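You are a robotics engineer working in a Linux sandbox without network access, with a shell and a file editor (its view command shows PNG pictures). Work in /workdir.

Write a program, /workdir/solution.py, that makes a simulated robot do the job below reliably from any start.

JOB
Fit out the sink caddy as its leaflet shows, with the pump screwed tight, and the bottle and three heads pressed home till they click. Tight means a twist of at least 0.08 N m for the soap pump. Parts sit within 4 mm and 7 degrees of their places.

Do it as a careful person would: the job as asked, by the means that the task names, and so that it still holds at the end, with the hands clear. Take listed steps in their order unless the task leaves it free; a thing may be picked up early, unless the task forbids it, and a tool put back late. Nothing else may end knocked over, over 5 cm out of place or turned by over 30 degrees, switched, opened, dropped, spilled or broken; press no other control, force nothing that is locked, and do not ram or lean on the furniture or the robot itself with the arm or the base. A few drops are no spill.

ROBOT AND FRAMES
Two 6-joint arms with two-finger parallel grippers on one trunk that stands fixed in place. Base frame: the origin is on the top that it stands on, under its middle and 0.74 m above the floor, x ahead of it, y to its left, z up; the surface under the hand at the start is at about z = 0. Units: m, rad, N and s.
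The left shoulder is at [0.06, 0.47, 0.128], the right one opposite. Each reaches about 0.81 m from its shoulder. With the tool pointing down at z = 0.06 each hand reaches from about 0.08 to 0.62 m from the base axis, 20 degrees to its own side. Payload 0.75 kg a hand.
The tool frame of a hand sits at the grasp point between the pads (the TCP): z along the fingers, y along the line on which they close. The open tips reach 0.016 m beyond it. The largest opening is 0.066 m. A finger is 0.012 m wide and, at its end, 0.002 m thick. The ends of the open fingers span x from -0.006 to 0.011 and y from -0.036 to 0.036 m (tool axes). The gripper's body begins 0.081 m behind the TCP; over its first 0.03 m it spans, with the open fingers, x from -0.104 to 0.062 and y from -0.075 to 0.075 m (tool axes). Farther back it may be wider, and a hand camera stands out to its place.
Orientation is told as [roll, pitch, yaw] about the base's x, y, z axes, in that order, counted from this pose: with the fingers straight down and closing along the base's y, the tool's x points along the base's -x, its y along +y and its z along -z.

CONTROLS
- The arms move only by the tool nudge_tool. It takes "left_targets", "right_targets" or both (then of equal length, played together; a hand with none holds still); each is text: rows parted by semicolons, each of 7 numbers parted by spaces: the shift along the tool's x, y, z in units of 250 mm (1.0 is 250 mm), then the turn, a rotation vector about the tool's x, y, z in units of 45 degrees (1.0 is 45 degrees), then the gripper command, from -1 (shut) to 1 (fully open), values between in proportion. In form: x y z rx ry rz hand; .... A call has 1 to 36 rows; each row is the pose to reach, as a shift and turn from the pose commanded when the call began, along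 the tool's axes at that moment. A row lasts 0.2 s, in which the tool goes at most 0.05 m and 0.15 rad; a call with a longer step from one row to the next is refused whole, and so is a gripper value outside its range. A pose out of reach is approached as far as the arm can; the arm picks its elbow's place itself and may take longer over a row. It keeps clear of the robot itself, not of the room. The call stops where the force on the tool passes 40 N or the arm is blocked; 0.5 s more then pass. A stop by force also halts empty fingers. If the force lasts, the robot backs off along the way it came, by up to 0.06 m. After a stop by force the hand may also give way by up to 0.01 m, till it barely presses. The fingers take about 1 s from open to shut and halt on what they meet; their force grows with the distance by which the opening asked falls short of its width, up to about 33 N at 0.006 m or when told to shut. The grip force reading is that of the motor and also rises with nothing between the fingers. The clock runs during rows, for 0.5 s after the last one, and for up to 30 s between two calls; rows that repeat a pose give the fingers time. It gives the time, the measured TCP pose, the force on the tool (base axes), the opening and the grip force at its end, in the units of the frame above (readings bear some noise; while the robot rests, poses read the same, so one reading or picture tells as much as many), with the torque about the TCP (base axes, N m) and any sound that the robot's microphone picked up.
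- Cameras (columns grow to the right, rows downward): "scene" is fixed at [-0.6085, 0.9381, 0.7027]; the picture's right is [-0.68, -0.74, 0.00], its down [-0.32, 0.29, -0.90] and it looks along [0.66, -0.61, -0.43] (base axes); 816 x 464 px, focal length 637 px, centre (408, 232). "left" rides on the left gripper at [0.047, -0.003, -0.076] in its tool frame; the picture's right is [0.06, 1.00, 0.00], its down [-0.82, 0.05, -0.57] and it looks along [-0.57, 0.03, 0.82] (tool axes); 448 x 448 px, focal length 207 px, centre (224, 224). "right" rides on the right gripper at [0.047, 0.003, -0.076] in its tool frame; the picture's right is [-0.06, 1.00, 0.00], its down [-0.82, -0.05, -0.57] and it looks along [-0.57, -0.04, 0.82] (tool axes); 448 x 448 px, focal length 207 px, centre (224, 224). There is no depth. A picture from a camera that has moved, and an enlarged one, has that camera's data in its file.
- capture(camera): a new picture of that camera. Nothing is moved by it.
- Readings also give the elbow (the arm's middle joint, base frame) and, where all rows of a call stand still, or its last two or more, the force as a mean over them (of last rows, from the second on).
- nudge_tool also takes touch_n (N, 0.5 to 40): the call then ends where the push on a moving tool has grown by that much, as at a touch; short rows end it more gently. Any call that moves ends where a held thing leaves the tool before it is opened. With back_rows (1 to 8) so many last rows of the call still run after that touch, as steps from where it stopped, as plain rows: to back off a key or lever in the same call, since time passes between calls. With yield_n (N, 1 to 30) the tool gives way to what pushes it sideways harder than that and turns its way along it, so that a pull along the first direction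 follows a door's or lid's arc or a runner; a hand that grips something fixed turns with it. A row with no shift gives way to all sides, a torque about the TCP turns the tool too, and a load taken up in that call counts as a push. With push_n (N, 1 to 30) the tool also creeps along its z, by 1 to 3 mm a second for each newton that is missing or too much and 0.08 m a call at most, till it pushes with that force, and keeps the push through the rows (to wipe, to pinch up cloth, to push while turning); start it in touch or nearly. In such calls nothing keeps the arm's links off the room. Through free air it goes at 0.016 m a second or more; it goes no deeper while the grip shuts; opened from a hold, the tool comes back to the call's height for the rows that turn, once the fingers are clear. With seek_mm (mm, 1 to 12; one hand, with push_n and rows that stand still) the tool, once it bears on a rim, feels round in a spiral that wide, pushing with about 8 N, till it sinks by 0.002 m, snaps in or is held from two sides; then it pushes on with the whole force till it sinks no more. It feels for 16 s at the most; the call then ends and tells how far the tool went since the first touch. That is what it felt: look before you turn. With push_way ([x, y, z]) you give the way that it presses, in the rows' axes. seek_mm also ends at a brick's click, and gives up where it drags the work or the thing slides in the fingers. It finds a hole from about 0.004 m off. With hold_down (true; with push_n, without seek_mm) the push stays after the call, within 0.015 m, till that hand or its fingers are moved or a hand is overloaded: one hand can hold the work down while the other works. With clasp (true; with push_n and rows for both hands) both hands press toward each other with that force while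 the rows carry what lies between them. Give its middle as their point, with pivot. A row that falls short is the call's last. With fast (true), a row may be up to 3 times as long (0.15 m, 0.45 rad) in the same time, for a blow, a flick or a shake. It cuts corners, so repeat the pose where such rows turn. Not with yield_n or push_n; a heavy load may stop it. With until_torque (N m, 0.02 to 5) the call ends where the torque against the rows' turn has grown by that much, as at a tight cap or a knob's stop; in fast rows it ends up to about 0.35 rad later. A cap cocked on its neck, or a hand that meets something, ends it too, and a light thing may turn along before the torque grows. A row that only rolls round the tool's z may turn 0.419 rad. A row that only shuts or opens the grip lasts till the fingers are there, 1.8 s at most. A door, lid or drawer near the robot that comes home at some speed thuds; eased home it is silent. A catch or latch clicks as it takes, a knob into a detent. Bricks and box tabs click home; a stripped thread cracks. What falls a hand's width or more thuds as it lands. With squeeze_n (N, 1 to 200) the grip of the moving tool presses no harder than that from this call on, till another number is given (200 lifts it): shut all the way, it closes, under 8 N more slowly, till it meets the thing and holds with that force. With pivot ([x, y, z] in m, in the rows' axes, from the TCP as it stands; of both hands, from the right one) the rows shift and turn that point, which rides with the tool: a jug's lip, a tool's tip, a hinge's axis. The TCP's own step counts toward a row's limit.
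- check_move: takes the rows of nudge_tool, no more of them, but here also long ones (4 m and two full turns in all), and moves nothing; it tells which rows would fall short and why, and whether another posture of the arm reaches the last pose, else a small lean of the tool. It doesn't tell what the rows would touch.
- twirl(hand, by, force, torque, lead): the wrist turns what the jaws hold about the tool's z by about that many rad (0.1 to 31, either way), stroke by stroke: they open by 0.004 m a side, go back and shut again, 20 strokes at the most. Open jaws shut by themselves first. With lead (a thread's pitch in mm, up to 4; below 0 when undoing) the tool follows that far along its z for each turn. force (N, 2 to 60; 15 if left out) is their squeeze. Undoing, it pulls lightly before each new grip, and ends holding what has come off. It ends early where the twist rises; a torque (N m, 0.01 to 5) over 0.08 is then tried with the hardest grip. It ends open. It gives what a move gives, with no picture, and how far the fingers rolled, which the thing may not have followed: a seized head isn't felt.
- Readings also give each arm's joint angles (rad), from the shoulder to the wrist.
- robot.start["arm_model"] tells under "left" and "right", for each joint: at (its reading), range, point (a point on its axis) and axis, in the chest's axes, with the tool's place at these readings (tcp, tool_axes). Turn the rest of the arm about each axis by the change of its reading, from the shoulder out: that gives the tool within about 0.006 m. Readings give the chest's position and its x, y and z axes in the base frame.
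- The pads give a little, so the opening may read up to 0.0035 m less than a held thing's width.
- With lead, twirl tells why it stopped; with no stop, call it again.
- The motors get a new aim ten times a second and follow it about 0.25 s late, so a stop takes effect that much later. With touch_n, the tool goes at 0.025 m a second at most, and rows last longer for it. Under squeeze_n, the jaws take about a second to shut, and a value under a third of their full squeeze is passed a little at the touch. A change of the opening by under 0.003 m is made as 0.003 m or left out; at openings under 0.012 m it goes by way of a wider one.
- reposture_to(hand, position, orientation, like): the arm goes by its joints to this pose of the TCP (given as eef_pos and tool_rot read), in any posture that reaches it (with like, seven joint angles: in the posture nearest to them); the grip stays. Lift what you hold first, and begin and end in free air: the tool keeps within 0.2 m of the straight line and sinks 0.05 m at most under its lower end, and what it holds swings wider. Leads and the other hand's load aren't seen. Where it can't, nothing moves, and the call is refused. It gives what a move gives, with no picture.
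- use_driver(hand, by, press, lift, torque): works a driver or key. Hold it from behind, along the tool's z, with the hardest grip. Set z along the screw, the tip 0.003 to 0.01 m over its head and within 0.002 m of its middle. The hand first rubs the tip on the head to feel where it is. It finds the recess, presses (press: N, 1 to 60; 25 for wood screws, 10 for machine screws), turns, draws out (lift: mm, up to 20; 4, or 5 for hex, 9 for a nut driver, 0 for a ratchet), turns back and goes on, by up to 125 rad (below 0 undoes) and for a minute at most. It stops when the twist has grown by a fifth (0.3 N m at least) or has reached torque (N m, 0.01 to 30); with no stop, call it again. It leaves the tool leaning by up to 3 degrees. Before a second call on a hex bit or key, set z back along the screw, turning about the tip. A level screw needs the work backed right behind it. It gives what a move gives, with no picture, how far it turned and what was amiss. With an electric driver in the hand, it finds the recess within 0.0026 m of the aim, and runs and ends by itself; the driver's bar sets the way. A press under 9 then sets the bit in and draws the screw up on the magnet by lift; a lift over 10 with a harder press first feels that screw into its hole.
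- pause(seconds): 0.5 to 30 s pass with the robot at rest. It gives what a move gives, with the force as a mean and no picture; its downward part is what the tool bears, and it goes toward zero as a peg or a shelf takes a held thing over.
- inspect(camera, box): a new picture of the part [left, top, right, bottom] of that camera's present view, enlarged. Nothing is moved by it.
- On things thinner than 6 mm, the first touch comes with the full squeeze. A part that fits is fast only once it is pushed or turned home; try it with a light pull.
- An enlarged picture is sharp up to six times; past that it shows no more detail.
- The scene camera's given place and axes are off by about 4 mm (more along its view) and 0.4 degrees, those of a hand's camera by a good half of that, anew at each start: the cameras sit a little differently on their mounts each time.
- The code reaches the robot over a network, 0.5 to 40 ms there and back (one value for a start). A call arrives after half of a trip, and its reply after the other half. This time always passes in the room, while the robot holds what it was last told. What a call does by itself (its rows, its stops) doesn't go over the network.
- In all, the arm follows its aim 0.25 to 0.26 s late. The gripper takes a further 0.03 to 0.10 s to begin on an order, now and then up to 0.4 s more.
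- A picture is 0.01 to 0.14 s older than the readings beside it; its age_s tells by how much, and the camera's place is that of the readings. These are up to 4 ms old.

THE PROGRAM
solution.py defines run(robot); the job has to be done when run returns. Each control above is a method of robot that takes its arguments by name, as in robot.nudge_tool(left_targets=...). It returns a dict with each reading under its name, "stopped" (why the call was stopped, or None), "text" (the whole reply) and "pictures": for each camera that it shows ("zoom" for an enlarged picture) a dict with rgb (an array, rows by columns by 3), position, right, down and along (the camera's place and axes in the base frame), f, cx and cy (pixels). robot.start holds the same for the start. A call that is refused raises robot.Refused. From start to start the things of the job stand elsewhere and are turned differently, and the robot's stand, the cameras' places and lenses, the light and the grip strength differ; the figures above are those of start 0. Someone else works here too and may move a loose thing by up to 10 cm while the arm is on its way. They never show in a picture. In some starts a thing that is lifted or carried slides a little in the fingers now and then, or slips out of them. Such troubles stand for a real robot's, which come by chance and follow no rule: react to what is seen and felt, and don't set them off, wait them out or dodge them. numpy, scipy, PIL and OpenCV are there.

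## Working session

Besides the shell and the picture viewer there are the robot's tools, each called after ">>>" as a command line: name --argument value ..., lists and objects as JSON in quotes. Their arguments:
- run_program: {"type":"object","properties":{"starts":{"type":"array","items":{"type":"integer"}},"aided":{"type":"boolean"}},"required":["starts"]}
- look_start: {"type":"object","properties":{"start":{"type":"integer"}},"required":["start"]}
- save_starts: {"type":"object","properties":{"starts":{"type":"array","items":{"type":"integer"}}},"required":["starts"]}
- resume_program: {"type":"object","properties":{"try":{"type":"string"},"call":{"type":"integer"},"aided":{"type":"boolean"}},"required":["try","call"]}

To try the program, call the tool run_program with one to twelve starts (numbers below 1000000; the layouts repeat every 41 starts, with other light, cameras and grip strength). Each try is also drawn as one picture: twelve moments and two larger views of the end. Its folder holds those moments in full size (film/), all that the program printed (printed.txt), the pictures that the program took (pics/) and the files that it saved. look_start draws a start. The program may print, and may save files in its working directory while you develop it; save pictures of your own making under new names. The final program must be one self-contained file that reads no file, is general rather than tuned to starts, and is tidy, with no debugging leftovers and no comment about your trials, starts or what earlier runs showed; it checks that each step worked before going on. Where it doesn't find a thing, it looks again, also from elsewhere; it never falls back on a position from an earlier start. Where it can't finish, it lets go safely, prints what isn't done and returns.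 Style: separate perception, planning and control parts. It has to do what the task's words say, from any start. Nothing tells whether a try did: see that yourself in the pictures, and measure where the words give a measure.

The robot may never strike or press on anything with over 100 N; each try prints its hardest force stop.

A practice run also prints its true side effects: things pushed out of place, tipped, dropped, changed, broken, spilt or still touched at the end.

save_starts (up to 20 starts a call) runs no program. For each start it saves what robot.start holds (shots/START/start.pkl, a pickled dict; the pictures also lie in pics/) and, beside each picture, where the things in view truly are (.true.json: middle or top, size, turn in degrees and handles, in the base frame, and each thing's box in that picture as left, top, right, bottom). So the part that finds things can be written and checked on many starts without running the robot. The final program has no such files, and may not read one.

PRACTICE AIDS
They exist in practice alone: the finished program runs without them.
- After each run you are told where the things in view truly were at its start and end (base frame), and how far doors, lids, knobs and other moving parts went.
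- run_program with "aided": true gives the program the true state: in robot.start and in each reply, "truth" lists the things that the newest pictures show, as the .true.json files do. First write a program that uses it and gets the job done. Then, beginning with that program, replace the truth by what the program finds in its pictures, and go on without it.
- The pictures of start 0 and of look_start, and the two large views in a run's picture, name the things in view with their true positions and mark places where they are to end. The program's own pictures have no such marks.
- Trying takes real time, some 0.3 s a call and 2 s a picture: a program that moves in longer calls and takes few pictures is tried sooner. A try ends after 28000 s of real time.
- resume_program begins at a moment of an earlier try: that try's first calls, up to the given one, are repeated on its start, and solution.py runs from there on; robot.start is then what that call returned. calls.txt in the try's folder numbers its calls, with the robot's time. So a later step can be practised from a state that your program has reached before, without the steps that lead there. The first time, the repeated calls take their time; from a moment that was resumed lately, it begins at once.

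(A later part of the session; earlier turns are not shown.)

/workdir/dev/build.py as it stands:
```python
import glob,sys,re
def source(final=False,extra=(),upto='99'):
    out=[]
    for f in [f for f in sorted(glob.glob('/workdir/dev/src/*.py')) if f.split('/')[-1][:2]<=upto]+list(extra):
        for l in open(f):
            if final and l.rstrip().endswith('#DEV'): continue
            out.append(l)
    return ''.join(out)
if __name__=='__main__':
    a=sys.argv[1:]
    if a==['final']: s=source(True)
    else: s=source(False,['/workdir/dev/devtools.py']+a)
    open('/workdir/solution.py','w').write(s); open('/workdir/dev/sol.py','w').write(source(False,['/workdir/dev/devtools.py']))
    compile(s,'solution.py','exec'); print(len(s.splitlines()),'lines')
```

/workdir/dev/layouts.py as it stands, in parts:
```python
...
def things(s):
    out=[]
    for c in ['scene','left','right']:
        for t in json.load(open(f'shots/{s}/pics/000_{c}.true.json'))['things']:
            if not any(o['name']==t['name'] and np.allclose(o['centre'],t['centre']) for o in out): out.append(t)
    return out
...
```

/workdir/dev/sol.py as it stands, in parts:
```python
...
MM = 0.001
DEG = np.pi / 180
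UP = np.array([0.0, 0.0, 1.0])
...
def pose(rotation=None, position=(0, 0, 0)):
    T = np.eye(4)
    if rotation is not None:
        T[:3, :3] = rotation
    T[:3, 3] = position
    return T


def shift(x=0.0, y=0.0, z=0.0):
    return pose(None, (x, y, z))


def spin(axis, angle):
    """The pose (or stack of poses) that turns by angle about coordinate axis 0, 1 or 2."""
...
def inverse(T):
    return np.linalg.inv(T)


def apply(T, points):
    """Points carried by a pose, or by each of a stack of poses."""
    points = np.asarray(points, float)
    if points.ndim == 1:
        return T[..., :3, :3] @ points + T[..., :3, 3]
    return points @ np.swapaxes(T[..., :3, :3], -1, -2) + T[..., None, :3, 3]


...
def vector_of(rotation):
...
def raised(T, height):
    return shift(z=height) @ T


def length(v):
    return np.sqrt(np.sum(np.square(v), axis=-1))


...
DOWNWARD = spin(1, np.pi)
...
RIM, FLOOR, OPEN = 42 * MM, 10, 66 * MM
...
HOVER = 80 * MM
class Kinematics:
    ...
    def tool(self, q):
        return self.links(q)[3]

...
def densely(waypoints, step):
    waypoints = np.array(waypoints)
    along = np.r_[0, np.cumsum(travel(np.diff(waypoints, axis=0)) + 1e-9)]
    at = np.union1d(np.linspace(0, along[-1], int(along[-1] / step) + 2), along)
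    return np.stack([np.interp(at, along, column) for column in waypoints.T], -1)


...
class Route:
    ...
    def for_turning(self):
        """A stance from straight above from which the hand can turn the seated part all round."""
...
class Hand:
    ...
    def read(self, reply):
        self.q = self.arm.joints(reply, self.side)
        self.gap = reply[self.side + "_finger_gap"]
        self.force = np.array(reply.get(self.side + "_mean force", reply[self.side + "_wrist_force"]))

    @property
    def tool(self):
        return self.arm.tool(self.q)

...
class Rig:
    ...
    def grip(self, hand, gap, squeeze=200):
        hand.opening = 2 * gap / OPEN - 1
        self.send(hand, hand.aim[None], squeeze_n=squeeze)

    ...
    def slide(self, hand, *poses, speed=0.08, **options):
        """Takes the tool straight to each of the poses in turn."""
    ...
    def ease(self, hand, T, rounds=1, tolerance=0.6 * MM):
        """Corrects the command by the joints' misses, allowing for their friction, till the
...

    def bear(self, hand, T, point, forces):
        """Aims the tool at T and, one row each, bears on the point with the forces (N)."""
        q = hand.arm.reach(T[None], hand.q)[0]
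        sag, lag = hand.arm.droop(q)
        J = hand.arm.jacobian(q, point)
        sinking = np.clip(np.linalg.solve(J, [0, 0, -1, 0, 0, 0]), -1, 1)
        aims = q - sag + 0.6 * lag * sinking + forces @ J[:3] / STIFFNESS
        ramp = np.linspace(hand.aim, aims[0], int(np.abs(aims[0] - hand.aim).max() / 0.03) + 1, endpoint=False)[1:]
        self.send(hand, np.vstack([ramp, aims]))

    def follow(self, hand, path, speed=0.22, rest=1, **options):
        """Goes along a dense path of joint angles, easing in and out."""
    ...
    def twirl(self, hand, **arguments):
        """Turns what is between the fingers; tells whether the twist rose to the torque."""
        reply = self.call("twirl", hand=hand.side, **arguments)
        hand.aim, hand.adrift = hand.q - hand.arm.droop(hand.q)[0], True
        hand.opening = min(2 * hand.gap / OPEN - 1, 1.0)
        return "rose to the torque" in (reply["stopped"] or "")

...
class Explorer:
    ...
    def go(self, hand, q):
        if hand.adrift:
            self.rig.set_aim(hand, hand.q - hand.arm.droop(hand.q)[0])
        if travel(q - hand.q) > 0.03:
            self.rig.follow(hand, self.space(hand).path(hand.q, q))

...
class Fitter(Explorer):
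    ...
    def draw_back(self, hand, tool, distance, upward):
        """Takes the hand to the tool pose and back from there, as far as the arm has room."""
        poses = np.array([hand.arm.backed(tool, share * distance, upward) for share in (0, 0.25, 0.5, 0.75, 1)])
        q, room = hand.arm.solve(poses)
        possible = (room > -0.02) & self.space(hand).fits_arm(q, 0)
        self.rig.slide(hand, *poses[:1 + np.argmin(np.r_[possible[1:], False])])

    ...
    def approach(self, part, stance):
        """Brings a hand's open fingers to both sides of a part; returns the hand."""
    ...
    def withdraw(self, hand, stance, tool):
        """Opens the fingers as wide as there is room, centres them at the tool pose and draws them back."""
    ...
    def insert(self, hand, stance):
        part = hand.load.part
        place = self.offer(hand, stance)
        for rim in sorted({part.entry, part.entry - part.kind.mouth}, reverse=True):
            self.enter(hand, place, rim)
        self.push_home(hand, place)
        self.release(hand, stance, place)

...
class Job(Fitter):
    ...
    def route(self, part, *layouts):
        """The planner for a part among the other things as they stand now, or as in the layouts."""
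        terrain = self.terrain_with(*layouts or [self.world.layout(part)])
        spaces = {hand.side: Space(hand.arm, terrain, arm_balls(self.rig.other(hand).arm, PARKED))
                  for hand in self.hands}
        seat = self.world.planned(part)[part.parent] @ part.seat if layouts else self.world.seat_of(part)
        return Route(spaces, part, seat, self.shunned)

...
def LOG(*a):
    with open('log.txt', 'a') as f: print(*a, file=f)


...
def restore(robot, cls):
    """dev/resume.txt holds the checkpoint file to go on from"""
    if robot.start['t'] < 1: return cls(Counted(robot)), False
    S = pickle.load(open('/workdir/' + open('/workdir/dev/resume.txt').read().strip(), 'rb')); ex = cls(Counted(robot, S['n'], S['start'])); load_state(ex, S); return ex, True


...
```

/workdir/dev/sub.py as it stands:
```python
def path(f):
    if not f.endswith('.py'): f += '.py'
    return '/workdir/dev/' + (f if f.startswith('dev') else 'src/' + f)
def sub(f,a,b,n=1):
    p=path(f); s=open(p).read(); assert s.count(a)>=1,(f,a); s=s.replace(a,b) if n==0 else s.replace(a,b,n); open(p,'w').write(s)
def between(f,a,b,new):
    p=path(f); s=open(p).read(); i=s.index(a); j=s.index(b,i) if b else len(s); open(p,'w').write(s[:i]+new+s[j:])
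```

>>> resume_program --try "038_start23" --call 323 --aided true

```text
start 23: the program ran to its end; ended at 519 s after 65 calls; force stops 0; side effects: caddy pump is still touched; picture: runs/048_start23/film.png
truly, at the start (base frame, m): sink caddy middle [0.419, -0.032, 0.021], turned 97.0 degrees; caddy divider middle [0.341, 0.382, 0.032], turned -55.0 degrees; caddy divider middle [0.367, 0.345, 0.032], turned -55.0 degrees; washing-up pad middle [0.212, 0.182, 0.013], turned -41.0 degrees; washing-up pad middle [0.14, -0.003, 0.013], turned -10.0 degrees; washing-up pad middle [0.254, -0.046, 0.013], turned -66.0 degrees; dish brush handle middle [0.292, -0.249, 0.054], turned -102.0 degrees; cup brush handle middle [0.342, -0.276, 0.064], turned -121.0 degrees; dish soap bottle middle [0.201, 0.355, 0.027], turned -44.0 degrees; soap pump middle [0.552, 0.366, 0.017], turned 68.0 degrees; pump head middle [0.442, -0.346, 0.011], turned 23.0 degrees; dish brush head middle [0.521, -0.288, 0.022], turned -170.0 degrees; cup brush head middle [0.404, -0.276, 0.02], turned -96.0 degrees; caddy leaflet middle [0.615, 0.005, 0.133], turned -93.0 degrees; packing block middle [0.367, 0.345, 0.034], turned -55.0 degrees
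truly, at the end (base frame, m): sink caddy middle [0.417, -0.031, 0.024], turned 96.0 degrees; caddy divider middle [0.418, -0.035, 0.041], turned 96.0 degrees; caddy divider middle [0.421, -0.07, 0.042], turned -84.0 degrees; washing-up pad middle [0.212, 0.182, 0.013], turned -41.0 degrees; washing-up pad middle [0.14, -0.003, 0.013], turned -10.0 degrees; washing-up pad middle [0.254, -0.046, 0.013], turned -66.0 degrees; dish brush handle middle [0.292, -0.249, 0.054], turned -102.0 degrees; cup brush handle middle [0.342, -0.276, 0.064], turned -121.0 degrees; dish soap bottle middle [0.429, -0.143, 0.063], turned 96.0 degrees; soap pump middle [0.429, -0.142, 0.093], turned 76.0 degrees; pump head middle [0.442, -0.346, 0.011], turned 23.0 degrees; dish brush head middle [0.521, -0.288, 0.022], turned -170.0 degrees; cup brush head middle [0.404, -0.276, 0.02], turned -96.0 degrees; caddy leaflet middle [0.615, 0.005, 0.133], turned -93.0 degrees; packing block middle [0.365, 0.346, 0.034], turned -55.0 degrees
```

```bash
cd /workdir; cut -c1-260 runs/048_start23/log.txt | grep -v check_move; grep -c . runs/048_start23/calls.txt
```

```text
   turning [ inf 0.03]
  [1] pump sup 0.90 seen 252 moved [-0.7  0.4 -1.2] mm [-0.1  0.6  0. ] deg
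  [2] pump sup 0.92 seen 286 moved [-0.7  0.3  0.1] mm [-0.   0.3  0. ] deg
   eased in [-0.6  -0.67 -2.42] [ 1.9  0.5 -0.1]
TRUTH around [('addy', [0.0, 0.042], 97.0, 0), ('ttle', [0.01, 0.106], 97.0, 0), ('pump', [0.037, 0.141], 144.0, 0)] [ 425.52 -144.35  118.  ] [ 1.9  0.5 -0.1] 0.0459
TRUTH gripped [('addy', [0.0, 0.042], 97.0, 0), ('ttle', [0.01, 0.106], 97.0, 0), ('pump', [0.037, 0.141], 144.0, 0)] [ 426.11 -143.63  118.28] [ 1.08  1.11 -0.37] 0.0329
TRUTH 1 [('addy', [0.0, 0.042], 97.0, 0), ('ttle', [0.01, 0.106], 97.0, 0), ('pump', [0.039, 0.143], 144.0, 0)] [ 426.5  -143.34  120.65] [ 0.3 -0.6 -1.3] 0.0329
TRUTH 2 [('addy', [0.0, 0.042], 97.0, 0), ('ttle', [0.01, 0.106], 97.0, 0), ('pump', [0.04, 0.144], 144.0, 0)] [ 426.81 -142.9   121.52] [2.9 3.9 0.6] 0.0329
TRUTH 3 [('addy', [0.0, 0.042], 97.0, 0), ('ttle', [0.01, 0.106], 97.0, 0), ('pump', [0.039, 0.144], 144.0, 0)] [ 426.51 -143.31  121.12] [3.3 2.6 0. ] 0.0329
TRUTH 4 [('addy', [0.0, 0.042], 97.0, 0), ('ttle', [0.01, 0.106], 97.0, 0), ('pump', [0.04, 0.144], 144.0, 0)] [ 425.54 -144.12  121.79] [-0.1 -0.4 -0.9] 0.0329
TRUTH 6 [('addy', [0.0, 0.042], 97.0, 0), ('ttle', [0.01, 0.106], 97.0, 0), ('pump', [0.046, 0.15], 144.0, 0)] [ 426.51 -143.24  127.15] [ 1.9  2.  -1.5] 0.0329
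TRUTH 8 [('addy', [0.0, 0.042], 97.0, 0), ('ttle', [0.01, 0.106], 97.0, 0), ('pump', [0.047, 0.151], 144.0, 0)] [ 426.53 -143.33  128.17] [ 0.  -0.2 -0.1] 0.0329
TRUTH 4 [('addy', [0.0, 0.042], 97.0, 0), ('ttle', [0.01, 0.106], 97.0, 0), ('pump', [0.043, 0.148], 144.0, 0)] [ 426.26 -143.18  124.93] [0.3 0.5 0.3] 0.0329
TRUTH 2 [('addy', [0.0, 0.042], 97.0, 0), ('ttle', [0.01, 0.106], 97.0, 0), ('pump', [0.039, 0.143], 144.0, 0)] [ 426.02 -143.31  120.55] [0.7 0.5 1.1] 0.0329
TRUTH 0 [('addy', [0.0, 0.042], 97.0, 0), ('ttle', [0.01, 0.106], 97.0, 0), ('pump', [0.037, 0.141], 145.0, 0)] [ 426.13 -143.89  118.07] [-1.6 -0.9  6.4] 0.0329
TRUTH -1 [('addy', [0.0, 0.042], 97.0, 0), ('ttle', [0.01, 0.106], 97.0, 0), ('pump', [0.037, 0.141], 145.0, 0)] [ 426.13 -143.89  118.07] [-0.1 -0.2  4.9] 0.0329
TRUTH roll 1 [('addy', [0.0, 0.042], 97.0, 0), ('ttle', [0.01, 0.106], 97.0, 0), ('pump', [0.037, 0.141], 136.0, 0)] [ 426.1  -143.83  118.05] [-1.2 -1.9  4.8] 0.0329
TRUTH roll 2 [('addy', [0.0, 0.042], 97.0, 0), ('ttle', [0.01, 0.106], 97.0, 0), ('pump', [0.036, 0.141], 128.0, 0)] [ 426.11 -143.72  117.96] [-0.1  0.1  3.8] 0.0329
TRUTH roll 3 [('addy', [0.0, 0.042], 97.0, 0), ('ttle', [0.01, 0.106], 97.0, 0), ('pump', [0.036, 0.14], 119.0, 0)] [ 426.09 -143.63  117.84] [ 0.  -0.8  2.1] 0.0329
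TRUTH roll 4 [('addy', [0.0, 0.042], 97.0, 0), ('ttle', [0.01, 0.106], 97.0, 0), ('pump', [0.036, 0.14], 110.0, 0)] [ 426.19 -143.63  117.74] [-0.8 -1.5  1.8] 0.0329
TRUTH roll 5 [('addy', [0.0, 0.042], 97.0, 0), ('ttle', [0.01, 0.106], 97.0, 0), ('pump', [0.036, 0.14], 102.0, 0)] [ 426.18 -143.54  117.74] [-1.7 -1.4  3. ] 0.0329
TRUTH roll 6 [('addy', [0.0, 0.042], 97.0, 0), ('ttle', [0.01, 0.106], 97.0, 0), ('pump', [0.036, 0.14], 93.0, 0)] [ 426.28 -143.53  117.64] [-1.5 -0.7  2.3] 0.0329
TRUTH roll 7 [('addy', [0.0, 0.042], 97.0, 0), ('ttle', [0.01, 0.106], 97.0, 0), ('pump', [0.036, 0.14], 84.0, 0)] [ 426.28 -143.53  117.55] [-0.9 -0.1  1.4] 0.0329
TRUTH roll 8 [('addy', [0.0, 0.042], 97.0, 0), ('ttle', [0.01, 0.106], 97.0, 0), ('pump', [0.036, 0.14], 76.0, 0)] [ 426.37 -143.44  117.54] [ 0.2 -1.7  1.3] 0.0329
TRUTH 1 [('addy', [0.0, 0.042], 97.0, 0), ('ttle', [0.01, 0.106], 97.0, 0), ('pump', [0.036, 0.14], 76.0, 0)] [ 426.41 -143.33  117.46] [-2.8 -2.4  0.1] 0.0329
TRUTH 2 [('addy', [0.0, 0.042], 97.0, 0), ('ttle', [0.01, 0.106], 97.0, 0), ('pump', [0.036, 0.14], 76.0, 0)] [ 426.49 -143.34  117.65] [ 1.1  1.4 -1.9] 0.0329
TRUTH 3 [('addy', [0.0, 0.042], 97.0, 0), ('ttle', [0.01, 0.106], 97.0, 0), ('pump', [0.036, 0.14], 76.0, 0)] [ 426.42 -143.43  117.78] [ 0.1  1.  -7.4] 0.0329
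TRUTH 4 [('addy', [0.0, 0.042], 97.0, 0), ('ttle', [0.01, 0.106], 97.0, 0), ('pump', [0.036, 0.14], 76.0, 0)] [ 426.4  -143.43  117.97] [ 0.2  0.4 -9.3] 0.0329
TRUTH 6 [('addy', [0.0, 0.047], 96.0, 1), ('ttle', [0.014, 0.111], 96.0, 1), ('pump', [0.04, 0.145], 76.0, 1)] [ 424.66 -141.63  122.56] [ 0.8  1.5 -9.8] 0.0329
TRUTH 8 [('addy', [0.0, 0.048], 96.0, 1), ('ttle', [0.015, 0.112], 96.0, 1), ('pump', [0.041, 0.146], 76.0, 1)] [ 424.75 -141.53  122.94] [ 2.7  3.8 -8.9] 0.0329
388
```

```bash
cd /workdir; cat > dev/x10.py <<'E'
def TRUTH(job, tag):
    r = job.rig.robot.capture(camera='scene'); h = job.rig.hands['right']
    LOG('TRUTH', tag, [(t['name'][-4:], t['foot_top_z'], t['yaw'], t['tilt']) for t in r['truth'] if t['name'] in ('dish soap bottle', 'soap pump', 'sink caddy')], h.tool[:3, 3] * 1e3, h.force, h.gap)


def run(robot):
    job, _ = restore(robot, Job); W = job.world; rig = job.rig
    bottle, pump = W.things['bottle'], W.things['pump']; hand = rig.hands['right']
    stance = job.route(pump).for_turning()
    hand = job.approach(pump, stance); TRUTH(job, 'around')
    rig.ease(hand, raised(hand.tool, 3 * MM), 2); TRUTH(job, 'around')
    for k in range(3):
        rig.twirl(hand, by=2, force=20, torque=0.15, lead=1.5); TRUTH(job, 'twirl')
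        if rig.latches < 1: break
    job.go(hand, hand.q); job.withdraw(hand, stance, hand.tool); TRUTH(job, 'off')
    ups = [bottle.pose @ spin(2, a * DEG) @ shift(z=(81.8 + 16) * MM) @ DOWNWARD for a in (45, 135, 225, 315)]
    T = min(ups, key=lambda T: length(vector_of((inverse(hand.tool) @ T)[:3, :3])))
    rig.slide(hand, raised(T, 0.07), raised(T, 0.04))
    rig.grip(hand, 0.042)
    for h in (20, 8, 3, 1):
        LOG('ease', rig.ease(hand, raised(T, h * MM), 2) * 1e3, hand.force)
    try:
        for f in (5, 10, 14, 18, 22, 26, 30, 34, 38):
            rig.bear(hand, shift(z=hand.tool[2, 3] - T[2, 3]) @ T, apply(T, 0.016 * UP), np.array([-f * UP] * 4))
            TRUTH(job, f)
            if rig.latches > 0: break
    except Trouble as e:
        LOG('trouble', e); job.go(hand, hand.q)
    job.draw_back(hand, hand.tool, HOVER, 0); rig.grip(hand, OPEN)
    TRUTH(job, 'off')
E
python3 dev/build.py dev/x10.py
```

```text
2764 lines
```

>>> resume_program --try "038_start23" --call 323 --aided true

```text
start 23: the program ran to its end; ended at 540 s after 49 calls; force stops 0; side effects: none; picture: runs/049_start23/film.png
truly, at the start (base frame, m): sink caddy middle [0.419, -0.032, 0.021], turned 97.0 degrees; caddy divider middle [0.341, 0.382, 0.032], turned -55.0 degrees; caddy divider middle [0.367, 0.345, 0.032], turned -55.0 degrees; washing-up pad middle [0.212, 0.182, 0.013], turned -41.0 degrees; washing-up pad middle [0.14, -0.003, 0.013], turned -10.0 degrees; washing-up pad middle [0.254, -0.046, 0.013], turned -66.0 degrees; dish brush handle middle [0.292, -0.249, 0.054], turned -102.0 degrees; cup brush handle middle [0.342, -0.276, 0.064], turned -121.0 degrees; dish soap bottle middle [0.201, 0.355, 0.027], turned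 -44.0 degrees; soap pump middle [0.552, 0.366, 0.017], turned 68.0 degrees; pump head middle [0.442, -0.346, 0.011], turned 23.0 degrees; dish brush head middle [0.521, -0.288, 0.022], turned -170.0 degrees; cup brush head middle [0.404, -0.276, 0.02], turned -96.0 degrees; caddy leaflet middle [0.615, 0.005, 0.133], turned -93.0 degrees; packing block middle [0.367, 0.345, 0.034], turned -55.0 degrees
truly, at the end (base frame, m): sink caddy middle [0.415, -0.032, 0.021], turned 95.0 degrees; caddy divider middle [0.416, -0.037, 0.038], turned 95.0 degrees; caddy divider middle [0.419, -0.072, 0.038], turned -85.0 degrees; washing-up pad middle [0.212, 0.182, 0.013], turned -41.0 degrees; washing-up pad middle [0.14, -0.003, 0.013], turned -10.0 degrees; washing-up pad middle [0.254, -0.046, 0.013], turned -66.0 degrees; dish brush handle middle [0.292, -0.249, 0.054], turned -102.0 degrees; cup brush handle middle [0.342, -0.276, 0.064], turned -121.0 degrees; dish soap bottle middle [0.426, -0.144, 0.058], turned 96.0 degrees; soap pump middle [0.426, -0.144, 0.088], turned 32.0 degrees; pump head middle [0.442, -0.346, 0.011], turned 23.0 degrees; dish brush head middle [0.521, -0.288, 0.022], turned -170.0 degrees; cup brush head middle [0.404, -0.276, 0.02], turned -96.0 degrees; caddy leaflet middle [0.615, 0.005, 0.133], turned -93.0 degrees; packing block middle [0.365, 0.346, 0.034], turned -55.0 degrees
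```

```bash
cd /workdir; cut -c1-260 runs/049_start23/log.txt | grep -v check_move
```

```text
   turning [ inf 0.03]
  [1] pump sup 0.90 seen 252 moved [-0.8  0.5 -1. ] mm [-0.1  0.7 -0. ] deg
  [2] pump sup 0.91 seen 284 moved [-0.4  0.2 -0. ] mm [0.  0.3 0. ] deg
   eased in [-0.14 -0.35  0.76] [-0.1  0.2 -1.4]
TRUTH around [('addy', [0.0, 0.042], 97.0, 0), ('ttle', [0.01, 0.106], 97.0, 0), ('pump', [0.037, 0.141], 144.0, 0)] [ 426.15 -144.01  121.17] [-0.1  0.2 -1.4] 0.0459
TRUTH around [('addy', [0.0, 0.042], 97.0, 0), ('ttle', [0.01, 0.106], 97.0, 0), ('pump', [0.037, 0.141], 144.0, 0)] [ 426.19 -143.36  125.95] [ 2.3  1.7 -0.4] 0.0459
   call 341 twirl it has come off its thread and is still held {'heard': 'pop', 'fingers rolled': 1.92, 'strokes': 3}
TRUTH twirl [('addy', [0.0, 0.042], 96.0, 0), ('ttle', [0.016, 0.114], 96.0, 2), ('pump', [0.042, 0.148], 32.0, 2)] [ 423.78 -139.87  125.48] [-0.6 -0.3  0.9] 0.0324
TRUTH off [('addy', [0.0, 0.042], 96.0, 0), ('ttle', [0.011, 0.107], 97.0, 0), ('pump', [0.037, 0.141], 33.0, 0)] [ 424.01 -140.67  211.85] [-2.94 -2.31 -1.88] 0.0659
ease [-0.14 -0.91 -1.77] [0.7 0.  1.1]
ease [ 0.41 -0.27 -1.69] [ 1.  -0.2  1.6]
ease [-0.62 -0.83 -1.07] [-3.1 -2.5 -0.5]
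ease [0.56 1.29 0.37] [4.2 2.3 2.2]
TRUTH 5 [('addy', [0.0, 0.042], 96.0, 0), ('ttle', [0.011, 0.107], 96.0, 0), ('pump', [0.037, 0.141], 33.0, 0)] [ 427.54 -142.44  109.45] [1.26 1.34 7.04] 0.0421
TRUTH 10 [('addy', [0.0, 0.042], 96.0, 0), ('ttle', [0.011, 0.107], 96.0, 0), ('pump', [0.037, 0.141], 33.0, 0)] [ 427.37 -142.52  109.36] [ 1.4   0.97 10.59] 0.0421
TRUTH 14 [('addy', [0.0, 0.042], 96.0, 0), ('ttle', [0.011, 0.107], 96.0, 0), ('pump', [0.037, 0.141], 33.0, 0)] [ 427.37 -142.54  109.27] [ 1.23  1.17 15.73] 0.0421
TRUTH 18 [('addy', [0.0, 0.042], 96.0, 0), ('ttle', [0.011, 0.107], 96.0, 0), ('pump', [0.037, 0.141], 33.0, 0)] [ 426.89 -142.83  109.19] [ 0.51  0.41 17.68] 0.0421
TRUTH 22 [('addy', [0.0, 0.042], 96.0, 0), ('ttle', [0.011, 0.107], 96.0, 0), ('pump', [0.037, 0.141], 33.0, 0)] [ 426.79 -142.82  109.09] [ 0.81  0.88 20.99] 0.0421
   call 368 nudge_tool None {'heard': 'snap'}
TRUTH 26 [('addy', [0.0, 0.042], 96.0, 0), ('ttle', [0.01, 0.106], 96.0, 0), ('pump', [0.036, 0.14], 33.0, 0)] [ 427.37 -142.73  107.98] [ 1.76  1.8  24.1 ] 0.0418
TRUTH off [('addy', [0.0, 0.042], 95.0, 0), ('ttle', [0.01, 0.106], 96.0, 0), ('pump', [0.036, 0.14], 32.0, 0)] [ 427.71 -141.88  190.45] [-0.47 -0.19 -0.61] 0.0659
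```

```bash
cd /workdir; sed -n 1,200p dev/src/20_kinematics.py | sed -n 1,160p; cat dev/src/50_space.py | sed -n 75,205p
```

```text
HOVER = 80 * MM


class Kinematics:
    """One arm's geometry: a waist, two links in an upright plane and a three-axis wrist.
    base, offsets and mount hold what calibration finds; they start out as the robot tells."""

    def __init__(self, side, start):
        model = start["arm_model"][side]
        points, angles = np.array(model["point"]), model["at"]
        self.sign = np.sign(model["axis"][0][2])
        self.limits = np.delete(model["range"], 2, axis=0).T
        self.shoulder = points[1] + start["chest position"]
        upper = points[3] - points[1]
        self.upper, self.fore = length(upper), length(points[5] - points[3])
        self.hand = length(np.array(model["tcp"]) - points[5])
        self.crook = np.arctan2(length(upper[:2]), upper[2]) - angles[1]
        self.told_base = pose(None, self.shoulder)
        self.told_mount = inverse(read_pose(start, side)) @ camera_pose(start["pictures"][side])
        self.set_errors(np.zeros(18))

    def set_errors(self, errors):
        self.errors = errors
        self.base, self.offsets = nudged(self.told_base, errors[:6]), errors[6:12]
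        self.mount = nudged(self.told_mount, errors[12:])

    def chain(self, base, q):
        q, s = np.moveaxis(np.asarray(q), -1, 0), self.sign
        upper = base @ spin(2, s * q[0]) @ spin(1, q[1] + self.crook)
        fore = upper @ shift(z=self.upper) @ spin(1, q[2] - self.crook)
        wrist = fore @ shift(z=self.fore) @ spin(2, s * q[3]) @ spin(1, q[4])
        return upper, fore, wrist, wrist @ spin(2, s * q[5]) @ shift(z=self.hand)

    def links(self, q):
        """True frames of upper arm, forearm, wrist and tool at these joint readings."""
        return self.chain(self.base, q + self.offsets)

    def tool(self, q):
        return self.links(q)[3]

    def told_tool(self, q):
        """The tool's pose as the robot itself reckons it."""
        return self.chain(self.told_base, q)[3]

    def axes(self, q):
        """The six joints' directions and a point on each."""
        upper, fore, wrist, tool = self.links(q)
        waist = self.sign * self.base[:3, 2] + np.zeros_like(tool[..., :3, 2])
        ways = [waist, upper[..., :3, 1], upper[..., :3, 1], self.sign * fore[..., :3, 2], wrist[..., :3, 1],
                self.sign * tool[..., :3, 2]]
        return np.stack(ways, -2), np.stack([T[..., :3, 3] for T in (upper, upper, fore, fore, wrist, wrist)], -2)

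    def jacobian(self, q, point=None):
        ways, origins = self.axes(q)
        point = self.tool(q)[:3, 3] if point is None else point
        return np.vstack([np.cross(ways, point - origins).T, ways.T])

    def droop(self, q):
        """How far each joint sags off its command, and how far friction lets it lag either way."""
        upper, fore, _, tool = self.links(q)
        ways, origins = self.axes(q)
        masses = ((0.8, apply(upper, 0.2 * UP), 2), (0.75, apply(fore, 0.17 * UP), 3),
                  (0.9, apply(tool, [-0.012, 0, -0.12]), 6))
        torque = sum(np.sum(ways * np.cross(point[..., None, :] - origins, -9.81 * mass * UP), -1)
                     * (np.arange(6) < borne) for mass, point, borne in masses)
        return (torque * [0, 2.5, 2.2, 13, 5, 0] * 1e-3,
                (np.abs(torque) * [0, 1.3, 1.8, 0, 0, 0] + [2.2, 3.0, 0.6, 3.5, 3.5, 3.0]) * 1e-3)

    def solve(self, T):
        """Joint readings that truly bring the tool to T (a pose or a stack), and how much room
        (rad) is left to the nearest limit or singular posture; negative if out of reach."""
        T = inverse(self.base) @ T
        wrist = T[..., :3, 3] - self.hand * T[..., :3, 2]
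        heading = np.arctan2(wrist[..., 1], wrist[..., 0])
        cosine = (length(wrist) ** 2 - self.upper ** 2 - self.fore ** 2) / (2 * self.upper * self.fore)
        bend = np.arccos(np.clip(cosine, -1, 1))
        out = length(wrist[..., :2])
        lean = np.arctan2(out, wrist[..., 2]) \
            - np.arctan2(self.fore * np.sin(bend), self.upper + self.fore * np.cos(bend))
        M = spin(1, -lean - bend) @ spin(2, -heading) @ T
        s = self.sign
        q = np.stack([s * heading, lean - self.crook, bend + self.crook,
                      s * np.arctan2(M[..., 1, 2], M[..., 0, 2]), np.arccos(np.clip(M[..., 2, 2], -1, 1)),
                      s * np.arctan2(M[..., 2, 1], -M[..., 2, 0])], -1) - self.offsets
        room = np.minimum(q - self.limits[0], self.limits[1] - q).min(-1)
        awkward = np.minimum.reduce([bend - 0.2, q[..., 4] - 0.25, 2.3 - np.abs(q[..., 3]),
                                     2.0 - np.abs(heading), 5 * (out - 0.12), lean + 0.45])
        return q, np.minimum(room, awkward)

    def within_reach(self, tool, pivot, most):
        """The tool (a pose or a stack), leaned about the pivot by up to most (rad) where the arm
        would otherwise be stretched."""
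        wrist = tool[..., :3, 3] - self.hand * tool[..., :3, 2]
        out = wrist - self.base[:3, 3]
        axis = np.cross(unit(out), wrist - pivot)
        lean = np.clip((length(out) - 0.988 * (self.upper + self.fore)) / (length(axis) + 1e-6), 0, most)
        leaned = tool.copy()
        if np.any(lean):
            leaned[..., :3, 3] -= pivot
            leaned[..., :3, :] = Rotation.from_rotvec(unit(axis) * lean[..., None]).as_matrix() @ leaned[..., :3, :]
            leaned[..., :3, 3] += pivot
        return leaned

    def backed(self, tool, distance, upward):
        """The tool drawn back along its own z (upward = 0), straight up (1) or in between."""
        moved = tool.copy()
        moved[..., :3, 3] += distance * unit(upward * UP - (1 - upward) * tool[..., :3, 2])
        return self.within_reach(moved, moved[..., :3, 3], 0.3 * distance / HOVER)

    def reach(self, poses, near=None, step=0.6):
        """Joint readings for a stack of poses that are to be passed in turn, starting from near."""
        q, room = self.solve(poses)
        if room.min() < -0.03 or np.abs(np.diff(q, axis=0, prepend=q[:1] if near is None else near[None])).max() > step:
            raise Trouble("a pose is out of the arm's reach")
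        return q

    def joints(self, reading, side):
        """The joint readings, refined with the finer reading of the tool's pose."""
        q = np.delete(reading[side + "_joint angles"], 2)
        miss = twist_between(self.told_tool(q), read_pose(reading, side))
        weights = np.array([1e4, 1e4, 1e4, 2e3, 2e3, 2e3])
        J = self.jacobian(q) * weights[:, None]
        return q + np.linalg.solve(J.T @ J + np.eye(6) * 3e5, J.T @ (miss * weights))


def read_pose(reading, side):
    roll, pitch, yaw = reading[side + "_tool_rot"]
    return shift(*reading[side + "_eef_pos"]) @ spin(2, yaw) @ spin(1, pitch) @ spin(0, roll) @ DOWNWARD


def camera_pose(picture):
    u, _, v = np.linalg.svd(np.c_[picture["right"], picture["down"], picture["along"]])
    return pose(u @ v, picture["position"])


def finger_poses(tool, gap):
    """Frames of both fingers; the second is the mirror image of the first."""
    return tool @ shift(y=gap / 2), tool @ np.diag([1.0, -1, 1, 1]) @ shift(y=gap / 2)


UPPER_ARM = Shape([corners(*[(x, y, z) for x, z in ((-30, 0), (30, 0), (-85, 320), (25, 335)) for y in (-35, 35)])])
FOREARM = Shape([box((-28, 28), (-35, 35), (-30, 325))])
FOOT = Shape([loft((-128, 110), (-118, 110)), loft((-118, 72), (-70, 72)), loft((-70, 55), (30, 55)),
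              box((-200, -40), (-120, 120), (-128, -50))])
FOOT_GUARD = Shape([*FOOT.pieces, loft((-128, 103), (-41, 103))])
POLE = Shape([loft((0, 56), (30, 56), (95, 45)), corners(*[(x + dx, y, z) for x, z in ((0, 90), (-190, 650))
                                                 for dx in (-25, 25) for y in (-25, 25)])])


def arm_solids(kinematics, q, gap):
    """What one arm hides from the cameras."""
    upper, fore, _, tool = kinematics.links(q)
    groups = [FINGER.solids.placed(T, 0.7 * MM) for T in finger_poses(tool, gap)]
    groups += [shape.solids.placed(T, 2 * MM) for shape, T in
               ((PALM, tool), (UPPER_ARM, upper), (FOREARM, fore), (FOOT, kinematics.base))]
    return Solids.joined(groups)
            self.grown[size] = cv2.dilate(self.heights, cv2.getStructuringElement(cv2.MORPH_ELLIPSE, (size, size)))
        cells = self.cells(points)
        return self.grown[size][cells[..., 0], cells[..., 1]]

    def clears(self, poses, points, margin):
        """For each of the poses, whether the points that it carries keep the margin."""
        free = np.ones(len(poses), bool)
        for some in np.array_split(np.arange(len(poses)), len(poses) * len(points) // 100000 + 1):
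            placed = apply(poses[some], points)
            free[some] = np.all(placed[..., 2] > self.height(placed, margin) + margin, axis=-1)
        return free


class Space:
    """The room in which one arm may move, with its fingers this far apart and perhaps a load
    (its shape and its pose in the tool frame). other holds the balls around the other arm."""

    def __init__(self, arm, terrain, other=None, gap=OPEN, load=None):
        self.arm, self.terrain, self.other, self.gap, self.load = arm, terrain, other, round(gap, 3), load

    def with_gap(self, gap):
        return Space(self.arm, self.terrain, self.other, gap, self.load)

    def spares_robot(self, q, margin):
        centres, radii = arm_balls(self.arm, q)
        free = ball_gaps((centres[:, :4], radii[:4]), (centres[:, 8:], radii[8:])).min((1, 2)) > 0.01
        from_foot = np.min(length(centres[:, 8:] - apply(self.arm.base, -0.12 * UP)) - radii[8:], 1)
        free &= from_foot > min(16 * margin, 0.14)
        if self.other is not None:
            free &= ball_gaps((centres, radii), self.other).min((1, 2)) > 0.02
        return free

    def fits_arm(self, q, margin):
        upper, fore = self.arm.links(q)[:2]
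        return self.terrain.clears(fore, skin_of(FOREARM, 30 * MM), max(margin, 14 * MM)) \
            & self.terrain.clears(upper, UPPER_ARM.points[4:], 6 * MM)

    def fits_hand(self, q, margin):
        spacing, tool = 6 * MM if margin < 6 * MM else 14 * MM, self.arm.tool(q)
        free = self.terrain.clears(tool, hand_points(self.gap, spacing), margin)
        free[free] = self.terrain.clears(tool[free], skin_of(PALM, 14 * MM), max(margin, 6 * MM))
        if self.load:
            free[free] = self.terrain.clears(tool[free], apply(self.load[1], skin_of(self.load[0], spacing)), margin)
        return free

    def allows(self, q, margin):
        free = self.spares_robot(q, margin)
        for check in (self.fits_hand, self.fits_arm):
            free[free] = check(q[free], margin)
        return free

    def escape(self, start):
        """A short way from a cramped posture to a free one, on which nothing gets worse."""
        for shoulder, elbow in ((-1, 0), (-0.5, -0.5), (0, -1), (0.4, -1), (1, -1.6)):
            way = start + 0.02 * np.arange(20)[:, None] * [0, shoulder, elbow, 0, 0, 0]
            free = np.array([check(way, 4 * MM) for check in (self.spares_robot, self.fits_hand, self.fits_arm)])
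            end = np.argmax(free.all(0))
            if free[:, end].all() and free[free[:, 0], :end].all() and (free[2, 0] or shoulder >= 0):
                return way[:end + 1]
        raise Trouble("the arm is hemmed in")

    def passable(self, waypoints, margin):
        """Whether the way is free; the margin may be narrower close to its two ends."""
        q = densely(waypoints, 0.025)
        tips = self.arm.tool(q)[:, :3, 3]
        near = np.minimum(*(np.maximum(length(tips - tips[i]), 0.3 * length(q - q[i])) for i in (0, -1))) < 0.04
        return all(self.allows(some, keep).all() for some, keep in (
            (q[~near][::5], margin), (q[~near], margin), (q[near], min(margin, 4 * MM))))

    def path(self, start, goal):
        """Waypoints from start to goal: straight if possible, else lifted, else by a detour."""
        *escape, start = self.escape(start)
        lifts = [0.0, 0.08, 0.18, 0.32, 0.5]
        ways = [[start, lifted(start, a), lifted(goal, b), goal] for a in lifts for b in lifts]
        chance = np.random.default_rng(0)
        for _ in range(150):
            a, b, share = chance.uniform(0.05, 0.5), chance.uniform(0.05, 0.5), chance.uniform(0, 1, 6)
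            middle = start + (goal - start) * share
            middle[1:3] += (PARKED[1:3] - middle[1:3]) * chance.uniform(0.2, 1.1)
            ways.append([start, lifted(start, a), middle, lifted(goal, b), goal])
        ways.sort(key=lambda way: travel(np.diff(way, axis=0)).sum())
        for margin, way in itertools.product((16 * MM, 9 * MM, 5 * MM), ways):
            if self.passable(way, margin):
                return densely([*escape, *way], 0.02)
        raise Trouble("there is no free way for the arm")


def lifted(q, by):
    return q - by * np.array([0, 1, 0, 0, 0, 0])


def travel(change):
    return length(change * JOINT_COST)


def densely(waypoints, step):
    waypoints = np.array(waypoints)
    along = np.r_[0, np.cumsum(travel(np.diff(waypoints, axis=0)) + 1e-9)]
    at = np.union1d(np.linspace(0, along[-1], int(along[-1] / step) + 2), along)
    return np.stack([np.interp(at, along, column) for column in waypoints.T], -1)


def viewpoints(space, point, distances, tilts, margin=20 * MM):
    """Postures that show the point in the part of the hand camera's picture that the fingers
    leave free, with their camera poses. tilts are angles of sight from the vertical."""
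    quarter = np.arange(12) * 30 * DEG
    heading, tilt, roll, distance = np.array([
        (h, t, r, d) for t in tilts for h in (quarter if t else [0.0]) for r in quarter for d in distances]).T
    sight = spin(2, heading) @ spin(1, tilt) @ spin(2, roll) @ DOWNWARD
    tools = sight @ spin(1, 8 * DEG)
    tools[:, :3, 3] = point - sight[:, :3, 2] * distance[:, None] - tools[:, :3, :3] @ space.arm.mount[:3, 3]
    q, room = space.arm.solve(tools)
    q, tools = q[room > 0.1], tools[room > 0.1]
    free = space.allows(q, margin)
    return q[free], tools[free] @ space.arm.mount


def best_view(space, q_now, points, blockers, beside=None):
    """A posture that shows the points from the side, past the blockers. beside is the place of
    another camera whose line of sight should be crossed."""
    centre = points.mean(0)
    q, cameras = viewpoints(space, centre, (0.2, 0.27, 0.35, 0.45, 0.56), np.array([25, 45, 60, 72]) * DEG)
    if not len(q):
        raise Trouble("there is no place to look from")
    eyes, which = np.unique(cameras[:, :3, 3].round(4), axis=0, return_inverse=True)
    sight = unit(eyes - centre)
    merit = 3 * np.array([1 - blockers.hide(points, eye).mean() for eye in eyes]) \
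        - 1.5 * length(eyes - centre) - np.abs(sight[:, 2] - 0.55)
    if beside is not None:
        merit += length(np.cross(sight, unit(beside - centre)))
    return q[np.argmax(merit[which] - 0.12 * travel(q - q_now))]
```

```bash
cd /workdir; python3 - <<'E'
import sys; sys.path.insert(0,'dev')
from sub import *
sub('70_control','''    def bear(self, hand, T, point, forces):
        """Aims the tool at T and, one row each, bears on the point with the forces (N)."""''','''    def bear(self, hand, T, point, forces, roll=0.0):
        """Aims the tool at T and, one row each, bears on the point with the forces (N), while
        the wrist rolls on by so much."""''')
sub('70_control','''        ramp = np.linspace(hand.aim, aims[0]''','''        aims[:, 5] += np.linspace(0, roll, len(aims))
        ramp = np.linspace(hand.aim, aims[0]''')
sub('70_control','''        self.gap = reply[self.side + "_finger_gap"]
''','''        self.gap = reply[self.side + "_finger_gap"]
        self.torque = np.array(reply[self.side + "_wrist_torque"])  #DEV
''')
E
cat > dev/x10.py <<'E'
def TRUTH(job, tag):
    r = job.rig.robot.capture(camera='scene'); h = job.rig.hands['right']
    LOG('TRUTH', tag, [(t['foot_top_z'][0], t['yaw'], t['tilt']) for t in r['truth'] if t['name'] in ('dish soap bottle', 'soap pump', 'sink caddy')], h.tool[:3, 3] * 1e3, h.force, 'q6 %.2f lag %.1f' % (h.q[5], (h.aim[5] - h.q[5]) * 1e3), 'tq %.2f' % (h.torque @ h.tool[:3, 2]))


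def run(robot):
    job, _ = restore(robot, Job); W = job.world; rig = job.rig
    bottle, pump = W.things['bottle'], W.things['pump']; hand = rig.hands['right']
    LOG(hand.arm.limits)
    stance = job.route(pump).for_turning()
    hand = job.approach(pump, stance); TRUTH(job, 'around')
    axis = pump.pose[:2, 3].copy(); axis = (pump.pose @ stance.hold.tool)[:2, 3]
    def centred(q6):
        q = hand.q.copy(); q[5] = q6; T = hand.arm.tool(q)
        x = T[:3, 0]
        return shift(*axis, T[2, 3]) @ spin(2, np.arctan2(-x[1], -x[0])) @ DOWNWARD
    total = 0
    for stroke in range(4):
        rig.grip(hand, stance.hold.gap)
        q = hand.q.copy(); q[5] = -2.6
        rig.follow(hand, densely([hand.q, q], 0.02)); TRUTH(job, 'back')
        T = centred(hand.q[5]); T[2, 3] = stance.tool[2, 3] - total * 3 * MM / 6.28
        rig.ease(hand, T, 3); rig.grip(hand, 0, 12); TRUTH(job, 'gripped')
        while hand.q[5] < 2.2:
            roll = 1.0 if total < 11.5 else 0.15
            T = centred(hand.q[5])
            rig.bear(hand, T, T[:3, 3], np.array([-5 * UP] * 9), roll); total += roll
            TRUTH(job, round(total, 2))
            if total > 13.6: break
        if total > 13.6: break
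    for sq in (16, 20, 26):
        rig.grip(hand, 0, sq); T = centred(hand.q[5])
        rig.bear(hand, T, T[:3, 3], np.array([-3 * UP] * 9), 0.2); TRUTH(job, 'sq %d' % sq)
    job.withdraw(hand, stance, hand.tool); TRUTH(job, 'off')
E
python3 dev/build.py dev/x10.py
```

```text
2771 lines
```

>>> resume_program --try "038_start23" --call 323 --aided true

```text
start 23: the program ran to its end; ended at 603 s after 100 calls; force stops 0; side effects: none; picture: runs/050_start23/film.png
truly, at the start (base frame, m): sink caddy middle [0.419, -0.032, 0.021], turned 97.0 degrees; caddy divider middle [0.341, 0.382, 0.032], turned -55.0 degrees; caddy divider middle [0.367, 0.345, 0.032], turned -55.0 degrees; washing-up pad middle [0.212, 0.182, 0.013], turned -41.0 degrees; washing-up pad middle [0.14, -0.003, 0.013], turned -10.0 degrees; washing-up pad middle [0.254, -0.046, 0.013], turned -66.0 degrees; dish brush handle middle [0.292, -0.249, 0.054], turned -102.0 degrees; cup brush handle middle [0.342, -0.276, 0.064], turned -121.0 degrees; dish soap bottle middle [0.201, 0.355, 0.027], turned -44.0 degrees; soap pump middle [0.552, 0.366, 0.017], turned 68.0 degrees; pump head middle [0.442, -0.346, 0.011], turned 23.0 degrees; dish brush head middle [0.521, -0.288, 0.022], turned -170.0 degrees; cup brush head middle [0.404, -0.276, 0.02], turned -96.0 degrees; caddy leaflet middle [0.615, 0.005, 0.133], turned -93.0 degrees; packing block middle [0.367, 0.345, 0.034], turned -55.0 degrees
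truly, at the end (base frame, m): sink caddy middle [0.418, -0.031, 0.021], turned 97.0 degrees; caddy divider middle [0.419, -0.036, 0.038], turned 97.0 degrees; caddy divider middle [0.422, -0.071, 0.038], turned -83.0 degrees; washing-up pad middle [0.212, 0.182, 0.013], turned -41.0 degrees; washing-up pad middle [0.14, -0.003, 0.013], turned -10.0 degrees; washing-up pad middle [0.254, -0.046, 0.013], turned -66.0 degrees; dish brush handle middle [0.292, -0.249, 0.054], turned -102.0 degrees; cup brush handle middle [0.342, -0.276, 0.064], turned -121.0 degrees; dish soap bottle middle [0.431, -0.144, 0.058], turned 95.0 degrees; soap pump middle [0.431, -0.144, 0.083], turned 128.0 degrees; pump head middle [0.442, -0.346, 0.011], turned 23.0 degrees; dish brush head middle [0.521, -0.288, 0.022], turned -170.0 degrees; cup brush head middle [0.404, -0.276, 0.02], turned -96.0 degrees; caddy leaflet middle [0.615, 0.005, 0.133], turned -93.0 degrees; packing block middle [0.365, 0.346, 0.034], turned -55.0 degrees
```

```bash
cd /workdir; cut -c1-260 runs/050_start23/log.txt | grep -v check_move; cat runs/050_start23/printed.txt | tail
```

```text
[[-3.05 -1.82  0.03 -3.05 -1.83 -3.05]
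 [ 3.05  1.22  3.11  3.05  2.2   3.05]]
   turning [ inf 0.03]
  [1] pump sup 0.87 seen 252 moved [-1.   0.5 -1.1] mm [-0.1  0.8  0. ] deg
  [2] pump sup 0.90 seen 286 moved [-0.3  0.1  0.2] mm [-0.   0.3 -0. ] deg
   eased in [ 0.24 -0.02  0.97] [0.4 0.9 1.6]
TRUTH around [(0.0, 97.0, 0), (0.01, 97.0, 0), (0.037, 144.0, 0)] [ 426.57 -143.75  121.47] [0.4 0.9 1.6] q6 0.71 lag 4.2 tq -0.03
TRUTH back [(0.0, 97.0, 0), (0.01, 97.0, 0), (0.037, 144.0, 0)] [ 428.65 -144.03  124.36] [1.3 2.  0.3] q6 -2.60 lag -2.5 tq -0.02
TRUTH gripped [(0.0, 97.0, 0), (0.01, 97.0, 0), (0.037, 144.0, 0)] [ 425.65 -144.38  121.61] [ 2.45  1.78 -0.03] q6 -2.59 lag 2.8 tq 0.02
   call 345 nudge_tool None {'heard': 'pop'}
TRUTH 1.0 [(0.0, 97.0, 0), (0.01, 97.0, 0), (0.036, 88.0, 0)] [ 425.28 -144.38  120.86] [-1.8 -0.9  0.9] q6 -1.60 lag 5.5 tq 0.02
TRUTH 2.0 [(0.0, 97.0, 0), (0.01, 96.0, 0), (0.036, 31.0, 0)] [ 426.46 -143.69  120.05] [0.9 0.3 6.4] q6 -0.61 lag 4.7 tq -0.03
TRUTH 3.0 [(0.0, 97.0, 0), (0.01, 95.0, 0), (0.035, -26.0, 0)] [ 426.47 -143.89  119.76] [0.  0.5 2.8] q6 0.38 lag 6.9 tq 0.01
TRUTH 4.0 [(0.0, 97.0, 0), (0.01, 95.0, 0), (0.035, -83.0, 0)] [ 426.41 -144.04  119.09] [-0.1  0.7  4.9] q6 1.37 lag 9.7 tq -0.04
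TRUTH 5.0 [(0.0, 97.0, 0), (0.01, 95.0, 0), (0.034, -139.0, 0)] [ 426.25 -144.29  118.47] [-0.6  0.4  6.6] q6 2.36 lag 8.7 tq -0.00
   call 355 nudge_tool None {'heard': 'snap'}
TRUTH back [(0.0, 97.0, 0), (0.01, 95.0, 0), (0.034, -139.0, 0)] [ 427.8  -144.04  120.5 ] [1.4 1.4 0.8] q6 -2.60 lag -2.4 tq 0.01
TRUTH gripped [(0.0, 97.0, 0), (0.01, 95.0, 0), (0.034, -139.0, 0)] [ 426.58 -143.84  122.4 ] [0.85 0.67 0.13] q6 -2.60 lag -1.4 tq 0.01
TRUTH 6.0 [(0.0, 97.0, 0), (0.01, 95.0, 0), (0.034, 164.0, 0)] [ 426.39 -144.05  121.67] [-0.1  1.5  1.3] q6 -1.61 lag 8.9 tq -0.03
TRUTH 7.0 [(0.0, 97.0, 0), (0.01, 95.0, 0), (0.033, 107.0, 0)] [ 426.11 -144.04  121.37] [-0.3 -0.3  4.7] q6 -0.62 lag 4.4 tq -0.02
TRUTH 8.0 [(0.0, 97.0, 0), (0.01, 95.0, 0), (0.033, 50.0, 0)] [ 425.91 -143.86  120.87] [-0.3  0.3  6.5] q6 0.38 lag 6.3 tq -0.01
TRUTH 9.0 [(0.0, 97.0, 0), (0.01, 95.0, 0), (0.032, -6.0, 0)] [ 426.02 -143.65  119.99] [-0.8 -0.1  5.1] q6 1.37 lag 7.7 tq -0.00
TRUTH 10.0 [(0.0, 97.0, 0), (0.01, 95.0, 0), (0.032, -63.0, 0)] [ 426.26 -143.58  119.45] [0.9 1.2 8.7] q6 2.35 lag 7.9 tq 0.01
TRUTH back [(0.0, 97.0, 0), (0.01, 95.0, 0), (0.032, -63.0, 0)] [ 428.8  -146.42  121.84] [-1.  -0.7 -0.1] q6 -2.60 lag -3.2 tq 0.02
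TRUTH gripped [(0.0, 97.0, 0), (0.01, 95.0, 0), (0.032, -62.0, 0)] [ 426.55 -143.88  118.26] [ 1.37  1.06 -0.48] q6 -2.60 lag 1.2 tq -0.07
TRUTH 11.0 [(0.0, 97.0, 0), (0.01, 95.0, 0), (0.031, -120.0, 0)] [ 426.44 -144.19  117.48] [-0.7 -0.7  0.9] q6 -1.60 lag 2.3 tq 0.00
TRUTH 12.0 [(0.0, 97.0, 0), (0.01, 95.0, 0), (0.031, -176.0, 0)] [ 426.16 -144.09  117.  ] [-1.1 -0.4  2. ] q6 -0.61 lag 8.8 tq -0.03
TRUTH 12.15 [(0.0, 97.0, 0), (0.01, 95.0, 0), (0.031, 176.0, 0)] [ 426.14 -144.11  116.87] [-2.1 -1.3  2. ] q6 -0.47 lag 8.8 tq -0.07
TRUTH 12.3 [(0.0, 97.0, 0), (0.01, 95.0, 0), (0.031, 167.0, 0)] [ 426.15 -144.11  116.88] [-2.7 -0.9  2.6] q6 -0.33 lag 8.5 tq 0.01
TRUTH 12.45 [(0.0, 97.0, 0), (0.01, 95.0, 0), (0.031, 159.0, 0)] [ 426.17 -144.    116.79] [-0.5  0.   4.6] q6 -0.19 lag 7.0 tq 0.01
TRUTH 12.6 [(0.0, 97.0, 0), (0.01, 95.0, 0), (0.031, 151.0, 0)] [ 426.15 -144.01  116.68] [-1.5 -1.9  2.8] q6 -0.05 lag 12.4 tq -0.08
TRUTH 12.75 [(0.0, 97.0, 0), (0.01, 95.0, 0), (0.031, 144.0, 0)] [ 426.16 -143.9   116.6 ] [-2.3 -2.   2.5] q6 0.07 lag 18.7 tq -0.09
TRUTH 12.9 [(0.0, 97.0, 0), (0.01, 95.0, 0), (0.031, 137.0, 0)] [ 426.15 -143.92  116.47] [-3.8 -1.4  3.3] q6 0.20 lag 21.8 tq -0.11
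TRUTH 13.05 [(0.0, 97.0, 0), (0.01, 95.0, 0), (0.031, 130.0, 0)] [ 426.28 -143.87  116.09] [0.7 0.1 9.5] q6 0.33 lag 23.3 tq -0.14
TRUTH 13.2 [(0.0, 97.0, 0), (0.01, 95.0, 0), (0.031, 128.0, 0)] [ 426.14 -143.92  115.89] [-0.8 -0.5  4.4] q6 0.44 lag 37.1 tq -0.32
TRUTH 13.35 [(0.0, 97.0, 0), (0.01, 95.0, 0), (0.031, 128.0, 0)] [ 426.04 -143.92  115.68] [-0.3 -0.3  3.7] q6 0.55 lag 30.3 tq -0.19
TRUTH 13.5 [(0.0, 97.0, 0), (0.01, 95.0, 0), (0.031, 128.0, 0)] [ 426.45 -143.99  115.49] [-0.2 -0.3  6.9] q6 0.67 lag 30.3 tq -0.22
TRUTH 13.65 [(0.0, 97.0, 0), (0.01, 95.0, 0), (0.031, 128.0, 0)] [ 427.21 -143.81  115.17] [ 1.3 -0.4  3.7] q6 0.79 lag 29.2 tq -0.23
TRUTH sq 16 [(0.0, 97.0, 0), (0.01, 95.0, 0), (0.031, 128.0, 0)] [ 426.94 -143.9   115.08] [-0.6 -0.7  4.8] q6 0.95 lag 36.9 tq -0.27
TRUTH sq 20 [(0.0, 97.0, 0), (0.01, 95.0, 0), (0.031, 128.0, 0)] [ 427.56 -144.47  114.92] [-0.4 -1.6  1.8] q6 1.11 lag 42.4 tq -0.34
TRUTH sq 26 [(0.0, 97.0, 0), (0.01, 95.0, 0), (0.031, 128.0, 0)] [ 427.07 -144.47  114.86] [-1.3 -1.5  2.1] q6 1.29 lag 18.4 tq -0.13
TRUTH off [(0.0, 97.0, 0), (0.01, 95.0, 0), (0.031, 128.0, 0)] [ 428.63 -144.12  198.59] [-1.06 -0.8  -1.1 ] q6 1.29 lag 1.7 tq -0.05
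```

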